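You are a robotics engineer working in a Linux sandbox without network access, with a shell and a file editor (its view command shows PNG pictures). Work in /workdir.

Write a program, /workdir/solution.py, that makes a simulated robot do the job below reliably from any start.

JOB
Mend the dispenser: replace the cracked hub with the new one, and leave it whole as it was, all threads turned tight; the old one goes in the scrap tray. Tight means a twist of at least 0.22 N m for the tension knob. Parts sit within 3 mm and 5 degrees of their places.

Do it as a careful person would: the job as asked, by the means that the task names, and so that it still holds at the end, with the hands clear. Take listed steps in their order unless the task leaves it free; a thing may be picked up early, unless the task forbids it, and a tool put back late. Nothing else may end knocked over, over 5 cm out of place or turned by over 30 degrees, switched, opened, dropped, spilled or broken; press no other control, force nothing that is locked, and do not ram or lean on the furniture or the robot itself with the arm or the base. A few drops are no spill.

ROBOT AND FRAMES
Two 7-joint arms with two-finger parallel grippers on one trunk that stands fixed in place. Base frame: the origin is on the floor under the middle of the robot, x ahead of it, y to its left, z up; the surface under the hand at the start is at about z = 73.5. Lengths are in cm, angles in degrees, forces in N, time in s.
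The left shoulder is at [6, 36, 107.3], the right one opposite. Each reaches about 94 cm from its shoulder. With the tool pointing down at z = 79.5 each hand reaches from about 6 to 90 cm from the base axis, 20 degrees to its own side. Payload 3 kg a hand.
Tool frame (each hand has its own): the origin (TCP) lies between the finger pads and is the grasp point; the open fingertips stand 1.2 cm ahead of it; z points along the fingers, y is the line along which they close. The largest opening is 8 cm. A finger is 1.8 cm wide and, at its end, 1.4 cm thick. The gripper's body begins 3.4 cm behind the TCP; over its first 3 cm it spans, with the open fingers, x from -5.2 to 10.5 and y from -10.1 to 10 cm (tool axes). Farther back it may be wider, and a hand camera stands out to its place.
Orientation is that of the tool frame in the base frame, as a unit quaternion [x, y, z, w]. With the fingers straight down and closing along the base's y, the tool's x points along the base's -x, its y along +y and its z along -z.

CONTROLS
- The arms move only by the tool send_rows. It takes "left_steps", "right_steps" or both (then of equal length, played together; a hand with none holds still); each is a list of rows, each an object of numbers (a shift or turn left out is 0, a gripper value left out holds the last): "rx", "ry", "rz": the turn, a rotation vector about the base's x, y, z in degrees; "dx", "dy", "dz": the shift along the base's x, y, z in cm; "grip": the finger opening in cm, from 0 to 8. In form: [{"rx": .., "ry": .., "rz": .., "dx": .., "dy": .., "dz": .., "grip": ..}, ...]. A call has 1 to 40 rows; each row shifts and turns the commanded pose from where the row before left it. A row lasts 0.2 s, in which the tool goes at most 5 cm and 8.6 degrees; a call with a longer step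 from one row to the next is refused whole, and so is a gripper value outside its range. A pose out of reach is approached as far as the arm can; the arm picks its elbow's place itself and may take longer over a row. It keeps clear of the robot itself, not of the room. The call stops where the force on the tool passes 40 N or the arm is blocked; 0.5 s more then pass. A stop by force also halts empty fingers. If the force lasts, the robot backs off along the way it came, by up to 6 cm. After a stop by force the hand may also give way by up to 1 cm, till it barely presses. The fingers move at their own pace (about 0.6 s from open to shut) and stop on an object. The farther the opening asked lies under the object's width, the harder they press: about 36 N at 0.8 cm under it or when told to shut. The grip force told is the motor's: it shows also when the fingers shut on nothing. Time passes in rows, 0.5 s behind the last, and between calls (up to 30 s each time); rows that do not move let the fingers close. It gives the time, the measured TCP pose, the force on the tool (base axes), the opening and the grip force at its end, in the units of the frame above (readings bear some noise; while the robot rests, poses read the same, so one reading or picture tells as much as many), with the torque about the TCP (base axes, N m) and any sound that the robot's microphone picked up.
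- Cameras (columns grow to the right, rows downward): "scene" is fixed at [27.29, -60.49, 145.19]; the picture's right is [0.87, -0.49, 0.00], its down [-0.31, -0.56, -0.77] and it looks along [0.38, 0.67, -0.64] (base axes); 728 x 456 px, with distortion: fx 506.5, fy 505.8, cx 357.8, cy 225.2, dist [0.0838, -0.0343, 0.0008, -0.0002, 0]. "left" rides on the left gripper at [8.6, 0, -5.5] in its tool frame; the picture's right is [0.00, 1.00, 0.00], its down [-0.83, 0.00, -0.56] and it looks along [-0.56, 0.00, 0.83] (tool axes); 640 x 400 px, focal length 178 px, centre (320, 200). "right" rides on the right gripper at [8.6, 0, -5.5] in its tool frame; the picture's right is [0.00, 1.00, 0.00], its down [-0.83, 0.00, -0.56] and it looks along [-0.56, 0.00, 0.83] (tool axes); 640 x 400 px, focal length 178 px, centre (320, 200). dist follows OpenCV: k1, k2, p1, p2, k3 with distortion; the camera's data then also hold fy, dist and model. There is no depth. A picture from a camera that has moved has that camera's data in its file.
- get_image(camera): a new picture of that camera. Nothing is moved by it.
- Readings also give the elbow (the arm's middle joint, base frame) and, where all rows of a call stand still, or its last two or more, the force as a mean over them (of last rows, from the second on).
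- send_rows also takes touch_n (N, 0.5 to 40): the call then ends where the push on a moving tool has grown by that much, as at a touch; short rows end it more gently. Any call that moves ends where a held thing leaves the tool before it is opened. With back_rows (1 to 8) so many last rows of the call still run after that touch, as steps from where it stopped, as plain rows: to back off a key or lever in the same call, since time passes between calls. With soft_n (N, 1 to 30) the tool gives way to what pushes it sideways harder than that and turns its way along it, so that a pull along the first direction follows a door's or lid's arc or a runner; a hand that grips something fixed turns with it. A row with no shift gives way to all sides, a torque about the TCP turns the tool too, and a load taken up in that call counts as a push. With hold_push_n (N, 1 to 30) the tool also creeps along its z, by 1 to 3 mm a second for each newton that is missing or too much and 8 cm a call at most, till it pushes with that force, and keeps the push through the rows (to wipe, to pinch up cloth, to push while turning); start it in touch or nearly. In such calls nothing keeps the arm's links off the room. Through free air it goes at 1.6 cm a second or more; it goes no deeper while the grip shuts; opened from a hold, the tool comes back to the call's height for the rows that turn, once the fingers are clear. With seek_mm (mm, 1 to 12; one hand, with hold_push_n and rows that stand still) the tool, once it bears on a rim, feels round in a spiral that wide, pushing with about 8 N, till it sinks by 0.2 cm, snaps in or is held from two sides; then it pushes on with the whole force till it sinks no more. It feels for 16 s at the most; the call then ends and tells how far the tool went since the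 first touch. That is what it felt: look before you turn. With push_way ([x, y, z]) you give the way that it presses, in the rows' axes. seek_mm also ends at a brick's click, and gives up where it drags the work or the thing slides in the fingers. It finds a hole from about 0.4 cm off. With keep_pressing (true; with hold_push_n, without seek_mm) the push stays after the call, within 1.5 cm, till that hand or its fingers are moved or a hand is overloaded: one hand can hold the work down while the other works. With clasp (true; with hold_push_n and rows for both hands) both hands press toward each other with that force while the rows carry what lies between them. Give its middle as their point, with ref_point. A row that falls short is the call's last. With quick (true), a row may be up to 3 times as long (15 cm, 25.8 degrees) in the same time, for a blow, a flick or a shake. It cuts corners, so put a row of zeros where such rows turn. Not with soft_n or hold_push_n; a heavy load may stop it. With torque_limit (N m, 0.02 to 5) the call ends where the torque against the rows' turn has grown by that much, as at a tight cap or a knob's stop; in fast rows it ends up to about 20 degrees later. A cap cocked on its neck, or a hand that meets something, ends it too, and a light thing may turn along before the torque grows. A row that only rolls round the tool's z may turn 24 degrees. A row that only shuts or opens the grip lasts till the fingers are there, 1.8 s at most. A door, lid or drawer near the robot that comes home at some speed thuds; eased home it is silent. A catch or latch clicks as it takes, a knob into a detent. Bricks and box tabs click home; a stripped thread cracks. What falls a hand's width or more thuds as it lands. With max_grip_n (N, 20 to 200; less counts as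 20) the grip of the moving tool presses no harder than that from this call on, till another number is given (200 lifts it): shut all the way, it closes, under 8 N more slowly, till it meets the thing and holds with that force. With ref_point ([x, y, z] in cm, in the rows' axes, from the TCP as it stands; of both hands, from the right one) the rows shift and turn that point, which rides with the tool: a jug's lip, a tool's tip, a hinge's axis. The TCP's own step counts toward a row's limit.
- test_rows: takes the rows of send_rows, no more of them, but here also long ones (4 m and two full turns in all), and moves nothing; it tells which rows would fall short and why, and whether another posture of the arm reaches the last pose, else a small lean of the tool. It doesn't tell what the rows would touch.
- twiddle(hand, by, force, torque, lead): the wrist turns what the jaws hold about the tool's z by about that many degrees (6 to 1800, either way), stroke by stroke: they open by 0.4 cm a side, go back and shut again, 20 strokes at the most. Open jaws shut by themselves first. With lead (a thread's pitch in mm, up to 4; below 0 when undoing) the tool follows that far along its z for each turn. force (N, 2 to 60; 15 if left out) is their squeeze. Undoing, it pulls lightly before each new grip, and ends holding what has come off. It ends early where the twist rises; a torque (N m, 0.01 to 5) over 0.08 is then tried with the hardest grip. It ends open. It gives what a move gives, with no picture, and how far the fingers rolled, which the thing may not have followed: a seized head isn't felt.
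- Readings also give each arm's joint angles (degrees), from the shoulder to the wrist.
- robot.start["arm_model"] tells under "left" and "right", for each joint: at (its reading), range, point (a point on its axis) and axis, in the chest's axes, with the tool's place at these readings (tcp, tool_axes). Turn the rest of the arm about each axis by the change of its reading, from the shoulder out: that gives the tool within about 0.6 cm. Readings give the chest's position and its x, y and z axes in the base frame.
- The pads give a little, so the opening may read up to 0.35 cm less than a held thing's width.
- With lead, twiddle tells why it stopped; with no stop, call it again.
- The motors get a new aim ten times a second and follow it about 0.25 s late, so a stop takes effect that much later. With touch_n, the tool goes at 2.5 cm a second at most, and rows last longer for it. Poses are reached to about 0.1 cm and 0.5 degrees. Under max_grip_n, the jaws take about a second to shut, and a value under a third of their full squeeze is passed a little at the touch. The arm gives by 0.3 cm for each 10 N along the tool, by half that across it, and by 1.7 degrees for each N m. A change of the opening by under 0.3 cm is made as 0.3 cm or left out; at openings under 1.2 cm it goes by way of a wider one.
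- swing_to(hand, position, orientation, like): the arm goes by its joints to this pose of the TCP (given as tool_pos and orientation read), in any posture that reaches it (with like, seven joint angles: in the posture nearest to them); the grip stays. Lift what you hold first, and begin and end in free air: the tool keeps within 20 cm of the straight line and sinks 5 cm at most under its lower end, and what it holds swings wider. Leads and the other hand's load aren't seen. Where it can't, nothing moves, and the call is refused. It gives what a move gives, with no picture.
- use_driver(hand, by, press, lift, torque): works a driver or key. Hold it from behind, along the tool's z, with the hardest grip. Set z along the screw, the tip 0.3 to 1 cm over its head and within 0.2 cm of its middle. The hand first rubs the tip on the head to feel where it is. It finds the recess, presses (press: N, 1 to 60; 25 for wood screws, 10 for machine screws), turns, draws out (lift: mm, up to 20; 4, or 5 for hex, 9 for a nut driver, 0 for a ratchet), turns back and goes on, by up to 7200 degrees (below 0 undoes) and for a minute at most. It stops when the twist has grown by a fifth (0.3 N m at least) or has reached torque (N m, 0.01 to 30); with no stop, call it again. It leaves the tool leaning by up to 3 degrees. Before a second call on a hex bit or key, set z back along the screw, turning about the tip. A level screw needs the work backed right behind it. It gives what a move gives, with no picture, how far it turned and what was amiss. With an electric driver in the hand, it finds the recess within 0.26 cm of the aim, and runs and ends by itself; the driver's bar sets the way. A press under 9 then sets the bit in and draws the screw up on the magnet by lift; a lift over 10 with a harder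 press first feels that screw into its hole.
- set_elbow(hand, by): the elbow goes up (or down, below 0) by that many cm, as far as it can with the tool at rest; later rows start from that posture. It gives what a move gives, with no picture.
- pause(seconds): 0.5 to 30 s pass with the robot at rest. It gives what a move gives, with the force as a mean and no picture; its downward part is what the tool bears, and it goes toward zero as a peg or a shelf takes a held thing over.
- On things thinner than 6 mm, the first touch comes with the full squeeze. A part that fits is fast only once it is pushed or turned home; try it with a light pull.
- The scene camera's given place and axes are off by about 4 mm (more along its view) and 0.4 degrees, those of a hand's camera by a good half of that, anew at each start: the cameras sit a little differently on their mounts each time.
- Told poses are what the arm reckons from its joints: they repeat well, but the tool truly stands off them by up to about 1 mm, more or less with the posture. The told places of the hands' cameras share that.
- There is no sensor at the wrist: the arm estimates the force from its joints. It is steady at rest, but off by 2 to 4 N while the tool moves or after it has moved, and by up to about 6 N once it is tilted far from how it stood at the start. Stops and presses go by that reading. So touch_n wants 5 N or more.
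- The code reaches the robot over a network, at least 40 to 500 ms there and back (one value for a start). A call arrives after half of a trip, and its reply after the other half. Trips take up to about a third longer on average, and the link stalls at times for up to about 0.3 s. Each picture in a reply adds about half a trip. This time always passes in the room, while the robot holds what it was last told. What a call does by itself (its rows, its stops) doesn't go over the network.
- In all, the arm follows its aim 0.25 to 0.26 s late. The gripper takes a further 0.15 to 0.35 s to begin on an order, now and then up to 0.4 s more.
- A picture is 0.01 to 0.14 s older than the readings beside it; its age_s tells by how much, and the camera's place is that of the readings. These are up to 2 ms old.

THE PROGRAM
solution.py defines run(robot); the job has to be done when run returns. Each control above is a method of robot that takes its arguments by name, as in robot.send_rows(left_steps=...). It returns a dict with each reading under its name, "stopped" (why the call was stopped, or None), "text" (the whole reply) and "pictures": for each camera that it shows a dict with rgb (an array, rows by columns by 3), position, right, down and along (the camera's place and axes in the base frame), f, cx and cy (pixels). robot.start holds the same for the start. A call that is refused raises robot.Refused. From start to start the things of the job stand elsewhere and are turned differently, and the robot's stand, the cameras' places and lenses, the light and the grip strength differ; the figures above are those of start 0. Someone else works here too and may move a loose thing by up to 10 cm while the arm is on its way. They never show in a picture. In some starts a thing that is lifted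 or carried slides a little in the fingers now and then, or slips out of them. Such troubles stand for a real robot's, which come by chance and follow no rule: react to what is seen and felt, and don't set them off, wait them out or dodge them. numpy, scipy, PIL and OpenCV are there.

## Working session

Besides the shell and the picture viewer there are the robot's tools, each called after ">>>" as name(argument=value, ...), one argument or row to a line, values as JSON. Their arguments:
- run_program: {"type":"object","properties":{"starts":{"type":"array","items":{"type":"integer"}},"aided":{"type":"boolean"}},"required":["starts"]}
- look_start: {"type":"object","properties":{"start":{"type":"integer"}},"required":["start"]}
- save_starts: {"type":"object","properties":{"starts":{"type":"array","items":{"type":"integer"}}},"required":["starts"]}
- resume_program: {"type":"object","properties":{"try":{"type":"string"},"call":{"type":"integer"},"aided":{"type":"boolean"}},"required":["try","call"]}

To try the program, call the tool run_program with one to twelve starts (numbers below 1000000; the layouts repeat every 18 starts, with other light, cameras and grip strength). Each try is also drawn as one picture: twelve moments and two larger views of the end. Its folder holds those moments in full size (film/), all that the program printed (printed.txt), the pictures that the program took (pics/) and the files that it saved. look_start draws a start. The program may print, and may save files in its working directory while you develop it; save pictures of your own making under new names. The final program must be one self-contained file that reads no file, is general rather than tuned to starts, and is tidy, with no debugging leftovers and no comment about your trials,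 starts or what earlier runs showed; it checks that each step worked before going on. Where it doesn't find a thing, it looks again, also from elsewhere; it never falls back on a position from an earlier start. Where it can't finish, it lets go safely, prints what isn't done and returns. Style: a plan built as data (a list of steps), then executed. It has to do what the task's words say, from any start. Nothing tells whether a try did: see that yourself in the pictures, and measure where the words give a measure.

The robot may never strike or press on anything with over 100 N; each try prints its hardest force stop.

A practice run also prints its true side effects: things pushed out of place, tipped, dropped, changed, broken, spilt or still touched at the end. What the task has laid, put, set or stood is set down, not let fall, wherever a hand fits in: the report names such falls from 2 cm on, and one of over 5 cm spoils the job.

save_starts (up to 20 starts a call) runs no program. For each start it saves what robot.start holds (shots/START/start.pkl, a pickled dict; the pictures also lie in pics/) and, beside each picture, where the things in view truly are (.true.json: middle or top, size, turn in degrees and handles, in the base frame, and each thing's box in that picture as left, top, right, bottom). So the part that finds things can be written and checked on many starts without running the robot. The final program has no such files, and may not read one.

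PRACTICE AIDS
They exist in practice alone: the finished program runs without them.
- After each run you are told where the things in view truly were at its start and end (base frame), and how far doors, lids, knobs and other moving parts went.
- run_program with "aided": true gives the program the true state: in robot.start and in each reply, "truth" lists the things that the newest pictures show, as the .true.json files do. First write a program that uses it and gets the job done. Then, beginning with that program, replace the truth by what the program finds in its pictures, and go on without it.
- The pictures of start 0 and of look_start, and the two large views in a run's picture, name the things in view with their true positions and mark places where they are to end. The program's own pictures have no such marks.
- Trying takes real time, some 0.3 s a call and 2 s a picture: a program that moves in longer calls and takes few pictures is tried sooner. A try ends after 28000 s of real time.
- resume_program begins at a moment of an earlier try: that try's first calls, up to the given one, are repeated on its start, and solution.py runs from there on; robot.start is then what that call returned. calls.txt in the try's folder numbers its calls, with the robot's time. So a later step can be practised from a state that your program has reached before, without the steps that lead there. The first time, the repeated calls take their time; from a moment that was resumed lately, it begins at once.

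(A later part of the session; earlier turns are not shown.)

```bash
cd /workdir; cat src/80_job.py src/90_run.py devtail.py
```

```text
# ---------------------------------------------------------------- doing the job

class Job:
    """The skills that the steps of the plan call. Each raises Trouble where its check fails."""

    AIMS = [np.zeros(3)] + [heading(a) * r for r in (0.15, 0.3) for a in (0, 180, 90, 270)]

    def __init__(self, robot):
        self.bench = Bench(robot)
        self.first_views = [self.bench.view(*item) for item in robot.start["pictures"].items()]
        self.main, self.helper = self.bench.hands
        self.spots, self.lanes = None, {}

    # ---- getting about with an empty hand

    def withdraw(self, hand):
        if hand.pose.position[2] < HOVER - 1:
            away = hand.aim.backed(0 if hand.clear else BACK)
            hand.move(away, away.raised_to(HOVER))
        hand.clear = True

    def travel(self, hand, pose, q):
        """Swing to a pose high over the table, arriving in the posture q."""
        self.withdraw(hand)
        planner = Planner(self.bench, hand)
        for level in HOVER + np.array([-1, 8, 16]):
            ends = Pose.stack([hand.pose, pose])
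            (start, end), _ = planner.follow(np.array([hand.q, q]), [ends, ends.raised_to(level)])
            if planner.can_swing(start, end):
                if level > hand.pose.position[2] + 1:
                    hand.move(hand.aim.raised_to(level))
                hand.swing(pose.raised_to(level), end)
                if level > pose.position[2] + 1:
                    hand.move(pose)
                return
        raise Trouble(f"the {hand.side} arm has no free way")

    def visit(self, hand, poses, dislike=None):
        """Go to the best of some poses; returns whether there was one."""
        best = Planner(self.bench, hand).best_pose(poses, dislike)
        if best:
            self.travel(hand, best[0].raised_to(HOVER), best[1])
            if best[0].position[2] < HOVER:
                hand.move(best[0])
        return bool(best)

    def park(self, hand):
        """Rest an arm at the side, where it hides least and its camera looks over the table."""
        if hand.parked:
            return
        sign = np.sign(hand.arm.shoulder[1])
        eye = next(v.eye for v in self.first_views if v.camera == "scene")
        rays = unit(np.array([[x, y, TABLE] for x in range(45, 90, 8) for y in range(-30, 50, 8)]) - eye)

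        def hiding(bodies):
            to = bodies[..., :3] - eye
            return 3 * ((to ** 2).sum(-1)[..., None] - (to @ rays.T) ** 2 < bodies[..., 3:] ** 2).any(1).mean(1)

        poses = [Pose([x, sign * y, HOVER + z], tool_axes(sign * 120, -15)) for x in (38, 48) for y in (56, 62) for z in (0, 10)]
        hand.parked = self.visit(hand, poses, hiding)

    # ---- looking

    def glance(self, hand):
        """Views from a hand and from the scene camera; stops the step if something has been moved."""
        views = [self.bench.view(hand.side), self.bench.view("scene")]
        if self.bench.review(views):
            raise Trouble("things are no longer where the move was planned for")
        return views[0]

    def look_for(self, thing):
        """Find a thing on the table, from more and more points of view."""
        bench = self.bench
        if bench.search(thing, [bench.view(camera) for camera in bench.mounts]):
            return
        for x, y in ((58, 20), (58, -15), (72, 5), (58, 45), (58, -40), (72, 30), (72, -22), (42, 0)):
            hand = min(bench.hands, key=lambda h: abs(h.arm.shoulder[1] - y))
            self.park(next(h for h in bench.hands if h is not hand))
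            if self.visit(hand, [Pose([x, y, HOVER + 4], tool_axes(a, 20)) for a in range(-180, 180, 30)]):
                if bench.search(thing, [bench.view(hand.side), bench.view("scene")]):
                    return
        raise Trouble(f"the {thing.name} is nowhere to be seen")

    def survey(self):
        """Find everything, and choose the hand that works at the dispenser."""
        bench = self.bench
        for thing in (bench.leaflet, bench.foot, bench.tray, bench.things["new hub"]):
            if thing.position is None and not bench.search(thing, self.first_views):
                self.look_for(thing)
        self.main, self.helper = sorted(bench.hands, key=lambda h: np.linalg.norm(h.arm.shoulder - bench.foot.position))
        spots = np.array([[x, y, TABLE] for x in range(44, 84, 3) for y in range(-28, 54, 3)], float)
        rims = spots[:, None] + 6 * np.array([heading(a) for a in (90, 180, 270)])
        wood = np.max([v.sample(v.like("wood"), v.project(rims)) * v.inside(v.project(rims)) for v in self.first_views], 0)
        self.spots = spots[wood.min(1) > 0.5]
        self.park(self.helper)

    def calibrate(self):
        """Look at the dispenser from several sides, to learn how the cameras sit on their mounts."""
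        bench, hand, views = self.bench, self.main, []
        foot, hub, knob = bench.foot, bench.things["new hub"], bench.things["knob"]
        out = bearing(foot.position - hand.arm.shoulder)
        for side, tilt, back, height in ((180, 0, 0, 33), (90, 0, 0, 26), (270, 0, 0, 26), (50, 67, 9, 11), (-50, 67, 9, 11)):
            poses = [Pose(foot.position + UP * height - heading(a) * back, tool_axes(a, tilt))
                     for a in out + side + np.array([-20, -10, 0, 10, 20])]
            if self.visit(hand, poses):
                views.append(bench.view(hand.side))
                if bench.review(views[-1:]):
                    raise Trouble("things were moved while the cameras were being checked")
        knob.axes = settle(knob, views, bench.others(knob), 1.0).axes
        stack = [bench.things[name] for name in ("foot", "plug", "grip", "knob")]
        bench.mounts[hand.side] = fit_mount([stack, [hub]], views, bench.others(), 1.0)
        for thing in (foot, hub, bench.tray):
            bench.confirm(thing, views, 1.0)
        bench.mounts["scene"] = fit_mount([stack, [hub], [bench.tray]], [bench.view("scene")], bench.others(), 0.15)
        for part, ignored in ((bench.things["cracked hub"], bench.stack()[1:]), (hub, [])):
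            planner = Planner(bench, hand, part, ignored)
            for pick in (planner.picks(True) or planner.picks(False))[:1]:
                self.keep_free(part.name, pick.pose)

    def keep_free(self, name, pose):
        """Note the room that a hand needs to come to a part, so that nothing is put there."""
        self.lanes[name] = np.vstack([pose.backed(by).place(hand_spheres(8)) for by in (0, 7, 14)])

    # ---- choosing a way

    def plan_put(self, hand, part, goal, q, start, held, width, spots=None):
        bench = self.bench
        planner = Planner(bench, hand, part)
        if goal == "rod":
            return planner.put_on_rod(q, start, held, width)
        if goal == "tray":
            return planner.put_down(q, start, held, width, [(bench.tray.position, 0)], TABLE + Tray.FLOOR, [bench.tray])
        return planner.put_down(q, start, held, width, spots or self.spots_for(part))

    def spots_for(self, part):
        """Spots on the table from which the part can go on to where it belongs."""
        bench, scrap = self.bench, part.name == "cracked hub"
        hand = min(bench.hands, key=lambda h: np.linalg.norm(h.arm.shoulder - bench.tray.position)) if scrap else self.main
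        lanes = [lane for name, lane in self.lanes.items() if name != part.name or scrap]
        return Planner(bench, hand, part).free_spots(self.spots, lanes, not scrap)

    def choose(self, part, goal):
        """The best pick, and where it leads: straight to the goal, or else to a better spot on the table."""
        choices = []
        for place in dict.fromkeys([goal, "table"]):
            fitting = "rod" in (place, part.place)
            if place == "rod" and part.tilt > 10:
                continue
            spots = self.spots_for(part) if place == "table" else None
            for hand in [self.main] if fitting else [self.main, self.helper]:
                planner = Planner(self.bench, hand, part)
                for pick in planner.picks(fitting)[:3 if fitting else 8]:
                    detour = 2.0 * (place != goal) + 0.7 * (hand is self.helper)
                    if choices and min(c[0] for c in choices) < pick.cost + detour + 0.5:
                        break
                    put = self.plan_put(hand, part, place, pick.q_lifted, planner.lifted(pick.pose),
                                        pick.pose.inner(part.pose), pick.grasp.width, spots)
                    if put:
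                        choices.append((pick.cost + put.cost + detour, pick, place))
            if choices and min(c[0] for c in choices) < 2.3:
                break
        if not choices:
            raise Trouble(f"no way was found to move the {part.name}")
        return min(choices, key=lambda c: c[0])[1:]

    # ---- taking

    def take(self, part, pick):
        bench, hand = self.bench, pick.hand
        anchor = bench.foot if part.place == "rod" else part
        planned = anchor.middle

        def aim(view):
            if bench.confirm(anchor, [view]) is False:
                anchor.place = "lost"
            if anchor.place == "lost" or np.linalg.norm(anchor.middle - planned) > 2:
                raise Trouble(f"the {anchor.name} is not where it was")
            options = grasp_options(part, True)
            return grasp_pose(part, pick.grasp, max(options, key=lambda o: heading(o[1]) @ heading(pick.pose.azimuth))[1])

        self.park(self.helper if hand is self.main else self.main)
        self.travel(hand, pick.pose.backed(BACK).raised_to(HOVER), pick.q_hover)
        hand.move(aim(self.glance(hand)).backed(BACK), grip=pick.grasp.width + 3.5)
        pose = aim(bench.view(hand.side))
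        hand.clear = False
        hand.move(pose.backed(1.5), step=0.5, touch_n=9)
        hand.move(pose, step=0.25, touch_n=7)
        if np.linalg.norm(hand.pose.position - pose.position) > 0.4:
            raise Trouble(f"the hand met something on its way to the {part.name}")
        if part.place == "rod":
            bench.rod_azimuth = pose.azimuth if part.fitting.angle > 30 else bench.rod_azimuth
        threaded = part.name == "knob" and part.place == "rod"
        hand.hold(part, pick.grasp.width)
        self.lanes.pop(part.name if part.name != "cracked hub" else None, None)
        if threaded:
            self.unscrew(hand, part)
            self.lift(hand)
            hand.move(Pose(hand.aim.position, pose.axes), degrees=8)

    def unscrew(self, hand, knob):
        hand.load, knob.place = None, "rod"
        for _ in range(5):
            reply = hand.twiddle(-1000, 0.8, -1.5)
            if "come off" in reply["text"]:
                knob.adopt(Pose(hand.pose.position - UP * knob.fitting.height, np.eye(3)))
                hand.hold(knob, knob.fitting.width)
                return
        raise Trouble("the knob does not come off its thread")

    def lift(self, hand):
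        """Raise the held part straight up, off the rod or off the table."""
        part, foot = hand.load, self.bench.foot
        if np.linalg.norm((part.position - foot.position)[:2]) < 2.5:
            rise = TABLE + ROD_TIP + 2 - part.position[2]
            if rise > 0.3 and hand.move(hand.aim.shifted(UP * rise), step=0.5, touch_n=14):
                raise Trouble(f"the {part.name} sticks on the rod")
        elif part.position[2] < TABLE + 4.5:
            hand.move(hand.aim.shifted(UP * 5), step=1)

    # ---- putting

    def lower(self, hand, pose, drag=1):
        """Lower the held part towards a pose until it rests on something; returns how far above the pose."""
        for force in (6, 9):
            if hand.pose.position[2] < pose.position[2] + 0.9 or not hand.move(pose.shifted(UP * 0.7), step=0.5, touch_n=force + drag):
                hand.move(pose.shifted(-UP * 0.9), step=0.15, touch_n=force)
            if hand.pose.position[2] < pose.position[2] + 0.3:
                break
        return hand.pose.position[2] - pose.position[2]

    def let_go(self, hand, place):
        hand.release(place)
        hand.move(hand.aim.backed(BACK), step=1.2)
        hand.clear = True

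    def set_down(self, hand, put, place):
        bench, part = self.bench, hand.load
        hand.move(*put.route[:-1], step=2)
        bench.measure_load(hand, self.glance(hand))
        pose = holding_pose(hand.grasp, put.spot, put.route[-1].azimuth)
        if self.lower(hand, pose) > 1:
            raise Trouble(f"something is in the way of the {part.name}")
        self.let_go(hand, place)
        tilt = min(part.rests, key=lambda rest: abs(rest - put.spot.tilt))
        part.adopt(part.resting(part.middle, tilt, bearing(part.axis), TABLE + Tray.FLOOR * (place == "tray")))
        if bench.confirm(part, [bench.view(hand.side)]) is False:
            part.place = "lost"
            raise Trouble(f"the {part.name} did not stay where it was put")
        if place == "table":
            self.keep_free(part.name, pose)

    def thread(self, hand, put):
        """Bring the held part over the tip of the rod and down to its seat."""
        bench, part, foot = self.bench, hand.load, self.bench.foot
        azimuth, planned = put.route[-1].azimuth, foot.position
        mouth = ROD_TIP - (bench.PLUG_HEIGHT if bench.face(part) is not part else 0)

        def pose_at(level, aim=np.zeros(3)):
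            return holding_pose(hand.grasp, part.at(foot.point(level) + aim, np.eye(3)), azimuth)

        hand.move(*put.route[:-3], step=2)
        view = self.glance(hand)
        if not bench.confirm(foot, [view], 1.0) or np.linalg.norm(foot.position - planned) > 2:
            raise Trouble("the foot of the dispenser is not where it was")
        if part.fitting.angle > 30 and np.linalg.norm(foot.position - planned) < 0.25:
            foot.position = planned
        bench.measure_load(hand, view)
        hand.move(put.route[-3], pose_at(ROD_TIP + 2), step=2)
        bench.measure_load(hand, bench.view(hand.side))
        for aim in self.AIMS:
            aim = turn(UP * np.radians(azimuth)) @ aim
            if hand.move(pose_at(mouth + 0.8, aim), step=0.4, touch_n=7):
                raise Trouble(f"the {part.name} met the rod too soon")
            bench.measure_load(hand, bench.view(hand.side))
            hand.move(pose_at(mouth + 0.5, aim), step=0.3)
            if part.name == "knob":
                self.lower(hand, pose_at(mouth, aim))
                return self.screw_on(hand, part)
            if not hand.move(pose_at(mouth - 1.3, aim), step=0.15, touch_n=6):
                break
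            hand.move(hand.aim.shifted(UP * (TABLE + mouth + 0.8 - part.position[2])), step=0.5)
        else:
            raise Trouble(f"the {part.name} does not go over the tip of the rod")
        above = self.lower(hand, pose_at(part.seat), 7)
        if above > 0.35:
            raise Trouble(f"the {part.name} stops {above:.1f} cm above its seat")
        self.let_go(hand, "rod")
        part.axes = np.eye(3)
        bench.rod_azimuth = azimuth if part.fitting.angle > 30 else bench.rod_azimuth
        bench.confirm(foot, [bench.view(hand.side)], 0.5)

    def screw_on(self, hand, knob):
        hand.load, knob.place = None, "rod"
        stops = 0
        for _ in range(6):
            stops += "rose to the torque" in hand.twiddle(900, 0.33, 1.5)["text"]
            if stops == 2:
                break
        else:
            raise Trouble("the knob does not come tight")
        hand.move(hand.aim.backed(BACK), step=1.2, grip=7)
        hand.clear = True

    def move_on(self, name, goal):
        """Take a part one move nearer to its goal; returns whether it is there."""
        bench = self.bench
        part = bench.things[name]
        for thing in (bench.foot, part):
            if thing.place == "lost":
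                self.look_for(thing)
        if bench.bearer(part).place == goal:
            return True
        hand, place = next((h for h in bench.hands if h.load is part), None), goal
        if hand is None:
            pick, place = self.choose(part, goal)
            hand = pick.hand
            self.take(part, pick)
        self.lift(hand)
        bench.measure_load(hand, bench.view(hand.side))
        for place in dict.fromkeys([place, "table"]):
            put = self.plan_put(hand, part, place, hand.q, hand.aim, hand.grasp, hand.width)
            if put:
                self.thread(hand, put) if place == "rod" else self.set_down(hand, put, place)
                return place == goal
        raise Trouble(f"no way was found to put the {part.name} down")

    def recover(self):
        for hand in self.bench.hands:
            if hand.load is None and not hand.parked:
                hand.grip(8)
                self.withdraw(hand)

    def finish(self):
        self.park(self.main)
        self.park(self.helper)


# ---------------------------------------------------------------- the plan

Step = namedtuple("Step", "text skill arguments", defaults=[()])

PLAN = [
    Step("find the things on the table", Job.survey),
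    Step("check the cameras", Job.calibrate),
    Step("undo the knob and put it aside", Job.move_on, ("knob", "table")),
    Step("lift off the grip", Job.move_on, ("grip", "table")),
    Step("lift off the roll with its plug", Job.move_on, ("roll", "table")),
    Step("put the cracked hub in the scrap tray", Job.move_on, ("cracked hub", "tray")),
    Step("fit the new hub", Job.move_on, ("new hub", "rod")),
    Step("fit the roll", Job.move_on, ("roll", "rod")),
    Step("fit the plug", Job.move_on, ("plug", "rod")),
    Step("fit the grip", Job.move_on, ("grip", "rod")),
    Step("screw the knob on tight", Job.move_on, ("knob", "rod")),
    Step("take the hands away", Job.finish),
]
TRIES = 8


def carry_out(job, step):
    """Try a step until it is done; a skill returns False where it needs another go."""
    for _ in range(TRIES):
        try:
            if step.skill(job, *step.arguments) is not False:
                return True
        except Trouble as trouble:
            print(f"While trying to {step.text}: {trouble}.")
            job.recover()
    return False


def run(robot):
    job = Job(robot)
    for index, step in enumerate(PLAN):
        if not carry_out(job, step):
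            print("Not done: " + "; ".join(s.text for s in PLAN[index:]) + ".")
            return
        print(f"Done: {step.text}.")


# ======== DEV ONLY
import pickle, time, traceback
class Rec:
    def __init__(s, robot):
        s._r = robot; s.start = robot.start; s.Refused = robot.Refused; s.log = [('start', {}, robot.start)]; s.truth = {}; s.n = 0; s.spent = {}
    def __getattr__(s, name):
        def f(**kw):
            t0 = time.time(); r = getattr(s._r, name)(**kw); s.n += 1; s.spent[name] = s.spent.get(name, 0) + time.time() - t0
            keep = dict(r)
            if name == 'get_image':
                p = dict(r['pictures'][kw['camera']]); p['rgb'] = cv2.imencode('.png', p['rgb'])[1]; keep['pictures'] = {kw['camera']: p}
                s.truth = {t['name']: t for t in r.get('truth', [])}
            s.log.append((name, kw, keep))
            if name != 'get_image':
                h = kw.get('hand') or ('left' if 'left_steps' in kw else 'right')
                ex = ' / '.join(l for l in r['text'].split('\n') if not l.startswith(('left_', 'right_', 'chest', 'time_s', 'left j', 'right j')))
                o = {k: v for k, v in kw.items() if not k.endswith('steps') and k not in ('hand', 'position', 'orientation', 'like', 'force')}
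                ex = ex.replace('the force on the tool changed by as much as was asked; the commanded pose now lies on', 'TOUCH')
                dlog(f"#{s.n} t{r['time_s']:.0f} {name} {h[0]} {len(kw.get(h + '_steps', []))} {o} -> {r[h + '_tool_pos']} F{r[h + '_wrist_force']} Mz{r[h+'_moment'][2]} w{r[h + '_gripper_width']} {ex[:260]}")
            return r
        return f
DLOG = []
def dlog(*a): DLOG.append(' '.join(str(x) for x in a))
_print = print
def print(*a): _print(*a); dlog('>>>', *a)
TN = {'foot': 'dispenser foot', 'new hub': 'hub', 'roll': 'green film roll', 'plug': 'black roll plug', 'grip': 'dispenser grip', 'knob': 'tension knob', 'cracked hub': 'cracked hub', 'tray': 'scrap tray'}
def versus(rec, t):
    x = rec.truth.get(TN.get(t.name))
    m = t.point(9.8) if t.name == 'foot' else t.middle
    return f"{t.name} {m.round(2)} tilt {t.tilt:.1f}" + (f" err {(m - x['centre']).round(2)} ttilt {x.get('tilt')}" if x and 'centre' in x else '')
def wrap(cls, name, note):
    f = getattr(cls, name)
    def g(self, *a, **k):
        t = time.process_time(); r = f(self, *a, **k); n = note(self, r, *a, **k)
        if n: dlog(f'   {name} [{time.process_time() - t:.1f}s]', n)
        return r
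    setattr(cls, name, g)
wrap(Bench, 'confirm', lambda b, r, t, v, *a: f'#{b.robot.n} {r} m{np.round(match(b.face(t), v, b.others(t, b.face(t))), 2)} ' + versus(b.robot, b.face(t)))
wrap(Bench, 'search', lambda b, r, t, v: f'#{b.robot.n} {r} ' + (versus(b.robot, t) if r else t.name))
wrap(Bench, 'measure_load', lambda b, r, h, v: f'#{b.robot.n} {r} in hand {h.grasp.position.round(2)} axis {np.degrees([np.arctan2(h.grasp.axes[0,2],-h.grasp.axes[2,2]),h.grasp.axes[1,2]]).round(1)} ' + versus(b.robot, b.face(h.load)))
wrap(Job, 'choose', lambda j, r, p, g: f'{p.name}->{r[1]} {r[0].hand.side} cost {r[0].cost:.2f} az {r[0].pose.azimuth:.0f} {r[0].grasp}')
wrap(Job, 'plan_put', lambda j, r, h, p, g, *a: f'{p.name}->{g} ' + (f'cost {r.cost:.2f} az {r.route[-1].azimuth:.0f} spot {r.spot.middle.round(1)} tilt {r.spot.tilt:.0f}' if r else 'none'))
wrap(Job, 'lower', lambda j, r, *a: f'{r:.2f}')
_fm = fit_mount
def fit_mount(g, v, *a):
    m = _fm(g, v, *a); dlog('MOUNT', v[0].camera, np.r_[m[:3], np.degrees(m[3:])].round(3).tolist()); return m
_run = run
def run(robot):
    rec = Rec(robot); t = time.time()
    try: _run(rec)
    except Exception: print(traceback.format_exc())
    finally:
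        dlog({k: round(v) for k, v in rec.spent.items()}, 'real', round(time.time() - t), 'cpu', round(time.process_time()))
        open('dev.txt', 'w').write('\n'.join(DLOG)); pickle.dump(rec.log, open('log.pkl', 'wb'))
```

```bash
cd /workdir; for s in 2 3 4 5 6 7 8 9 10 11 12 13; do echo "== $s"; tail -1 runs/013_start$s/dev.txt; echo; grep MOUNT runs/013_start$s/dev.txt; grep '>>> While\|>>> The' runs/013_start$s/dev.txt | cut -c1-160 | head -8; done
```

```text
== 2
{'swing_to': 69, 'get_image': 79, 'send_rows': 718, 'twiddle': 877} real 1779 cpu 33
MOUNT left [0.068, 0.009, 0.069, 0.144, 0.038, -0.111]
MOUNT scene [-0.087, 0.082, -0.128, -0.021, -0.029, -0.066]
== 3
{'swing_to': 67, 'get_image': 79, 'send_rows': 660, 'twiddle': 858} real 1690 cpu 24
MOUNT left [0.12, 0.331, 0.128, -0.373, 0.468, 0.033]
MOUNT scene [-0.142, 0.18, -0.079, -0.319, -0.116, 0.312]
== 4
{'swing_to': 71, 'get_image': 73, 'send_rows': 656, 'twiddle': 893} real 1719 cpu 24
MOUNT left [0.097, 0.164, 0.033, 0.149, 0.091, 0.028]
MOUNT scene [0.009, 0.032, 0.007, 0.185, 0.109, -0.076]
== 5
{'swing_to': 73, 'get_image': 93, 'send_rows': 694, 'twiddle': 486} real 1403 cpu 52
MOUNT left [-0.066, 0.155, -0.158, 0.152, -0.054, -0.132]
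MOUNT scene [-0.089, 0.046, -0.141, 0.077, -0.242, 0.094]
== 6
{'swing_to': 74, 'get_image': 88, 'send_rows': 690, 'twiddle': 861} real 1748 cpu 30
MOUNT left [0.092, 0.016, -0.476, 0.091, -0.082, 0.14]
MOUNT scene [-0.01, 0.055, -0.115, -0.013, 0.073, -0.029]
== 7
{'swing_to': 69, 'get_image': 39, 'send_rows': 316, 'twiddle': 510} real 971 cpu 30
MOUNT left [-0.091, -0.133, -0.097, -0.029, 0.309, 0.071]
MOUNT scene [-0.071, 0.249, -0.08, -0.386, 0.093, -0.156]
>>> While trying to put the cracked hub in the scrap tray: the cracked hub did not stay where it was put.
>>> While trying to put the cracked hub in the scrap tray: the jaws shut to 0.0 cm instead of 6.0 cm on the cracked hub.
>>> The cracked hub has been moved.
>>> While trying to put the cracked hub in the scrap tray: things are no longer where the move was planned for.
>>> While trying to put the cracked hub in the scrap tray: no way was found to move the cracked hub.
>>> While trying to put the cracked hub in the scrap tray: no way was found to move the cracked hub.
>>> While trying to put the cracked hub in the scrap tray: no way was found to move the cracked hub.
>>> While trying to put the cracked hub in the scrap tray: no way was found to move the cracked hub.
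== 8
{'swing_to': 74, 'get_image': 88, 'send_rows': 705, 'twiddle': 878} real 1774 cpu 27
MOUNT left [-0.182, 0.117, -0.386, -0.058, 0.067, -0.088]
MOUNT scene [-0.063, -0.034, -0.117, 0.312, 0.023, -0.192]
== 9
{'swing_to': 52, 'get_image': 46, 'send_rows': 339, 'twiddle': 485} real 950 cpu 22
MOUNT left [0.058, -0.23, -0.67, 0.051, 0.345, 0.061]
MOUNT scene [-0.073, -0.017, -0.224, -0.114, 0.106, -0.239]
>>> While trying to put the cracked hub in the scrap tray: the cracked hub did not stay where it was put.
>>> While trying to put the cracked hub in the scrap tray: no way was found to move the cracked hub.
>>> While trying to put the cracked hub in the scrap tray: no way was found to move the cracked hub.
>>> While trying to put the cracked hub in the scrap tray: no way was found to move the cracked hub.
>>> While trying to put the cracked hub in the scrap tray: no way was found to move the cracked hub.
>>> While trying to put the cracked hub in the scrap tray: no way was found to move the cracked hub.
>>> While trying to put the cracked hub in the scrap tray: no way was found to move the cracked hub.
>>> While trying to put the cracked hub in the scrap tray: no way was found to move the cracked hub.
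== 10
{'swing_to': 74, 'get_image': 59, 'send_rows': 664, 'twiddle': 938} real 1767 cpu 26
MOUNT left [0.17, 0.133, -0.386, 0.069, 0.193, -0.001]
MOUNT scene [0.022, 0.047, 0.085, 0.108, -0.309, 0.071]
== 11
{'swing_to': 100, 'get_image': 71, 'send_rows': 437, 'twiddle': 529} real 1184 cpu 43
MOUNT left [0.37, -0.004, -0.242, -0.252, 0.135, -0.041]
MOUNT scene [0.039, 0.0, -0.413, 0.276, 0.215, 0.058]
>>> While trying to undo the knob and put it aside: the knob has slipped out of the jaws.
>>> While trying to fit the new hub: the new hub is not where it was.
>>> The new hub has been moved.
>>> While trying to fit the new hub: things are no longer where the move was planned for.
>>> While trying to fit the new hub: the left arm fell short of its aim.
>>> While trying to fit the new hub: the left arm fell short of its aim.
>>> While trying to fit the new hub: the left arm fell short of its aim.
>>> While trying to fit the new hub: the left arm fell short of its aim.
== 12
{'swing_to': 129, 'get_image': 90, 'send_rows': 713, 'twiddle': 954} real 1919 cpu 29
MOUNT left [0.223, -0.011, -0.676, -0.039, 0.041, -0.005]
MOUNT scene [-0.046, 0.077, -0.229, -0.021, 0.067, -0.078]
>>> While trying to fit the roll: the roll is not where it was.
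>>> While trying to fit the roll: the roll is not where it was.
== 13
{'swing_to': 45, 'get_image': 31, 'send_rows': 60, 'twiddle': 507} real 663 cpu 15
MOUNT right [0.256, 0.189, -0.092, -0.414, 0.061, 0.275]
MOUNT scene [0.157, 0.446, -0.141, -0.261, 0.211, -0.084]
>>> While trying to undo the knob and put it aside: no way was found to put the knob down.
>>> While trying to undo the knob and put it aside: no way was found to put the knob down.
>>> While trying to undo the knob and put it aside: no way was found to put the knob down.
>>> While trying to undo the knob and put it aside: no way was found to put the knob down.
>>> While trying to undo the knob and put it aside: no way was found to put the knob down.
>>> While trying to undo the knob and put it aside: no way was found to put the knob down.
>>> While trying to undo the knob and put it aside: no way was found to put the knob down.
>>> While trying to undo the knob and put it aside: no way was found to put the knob down.
```

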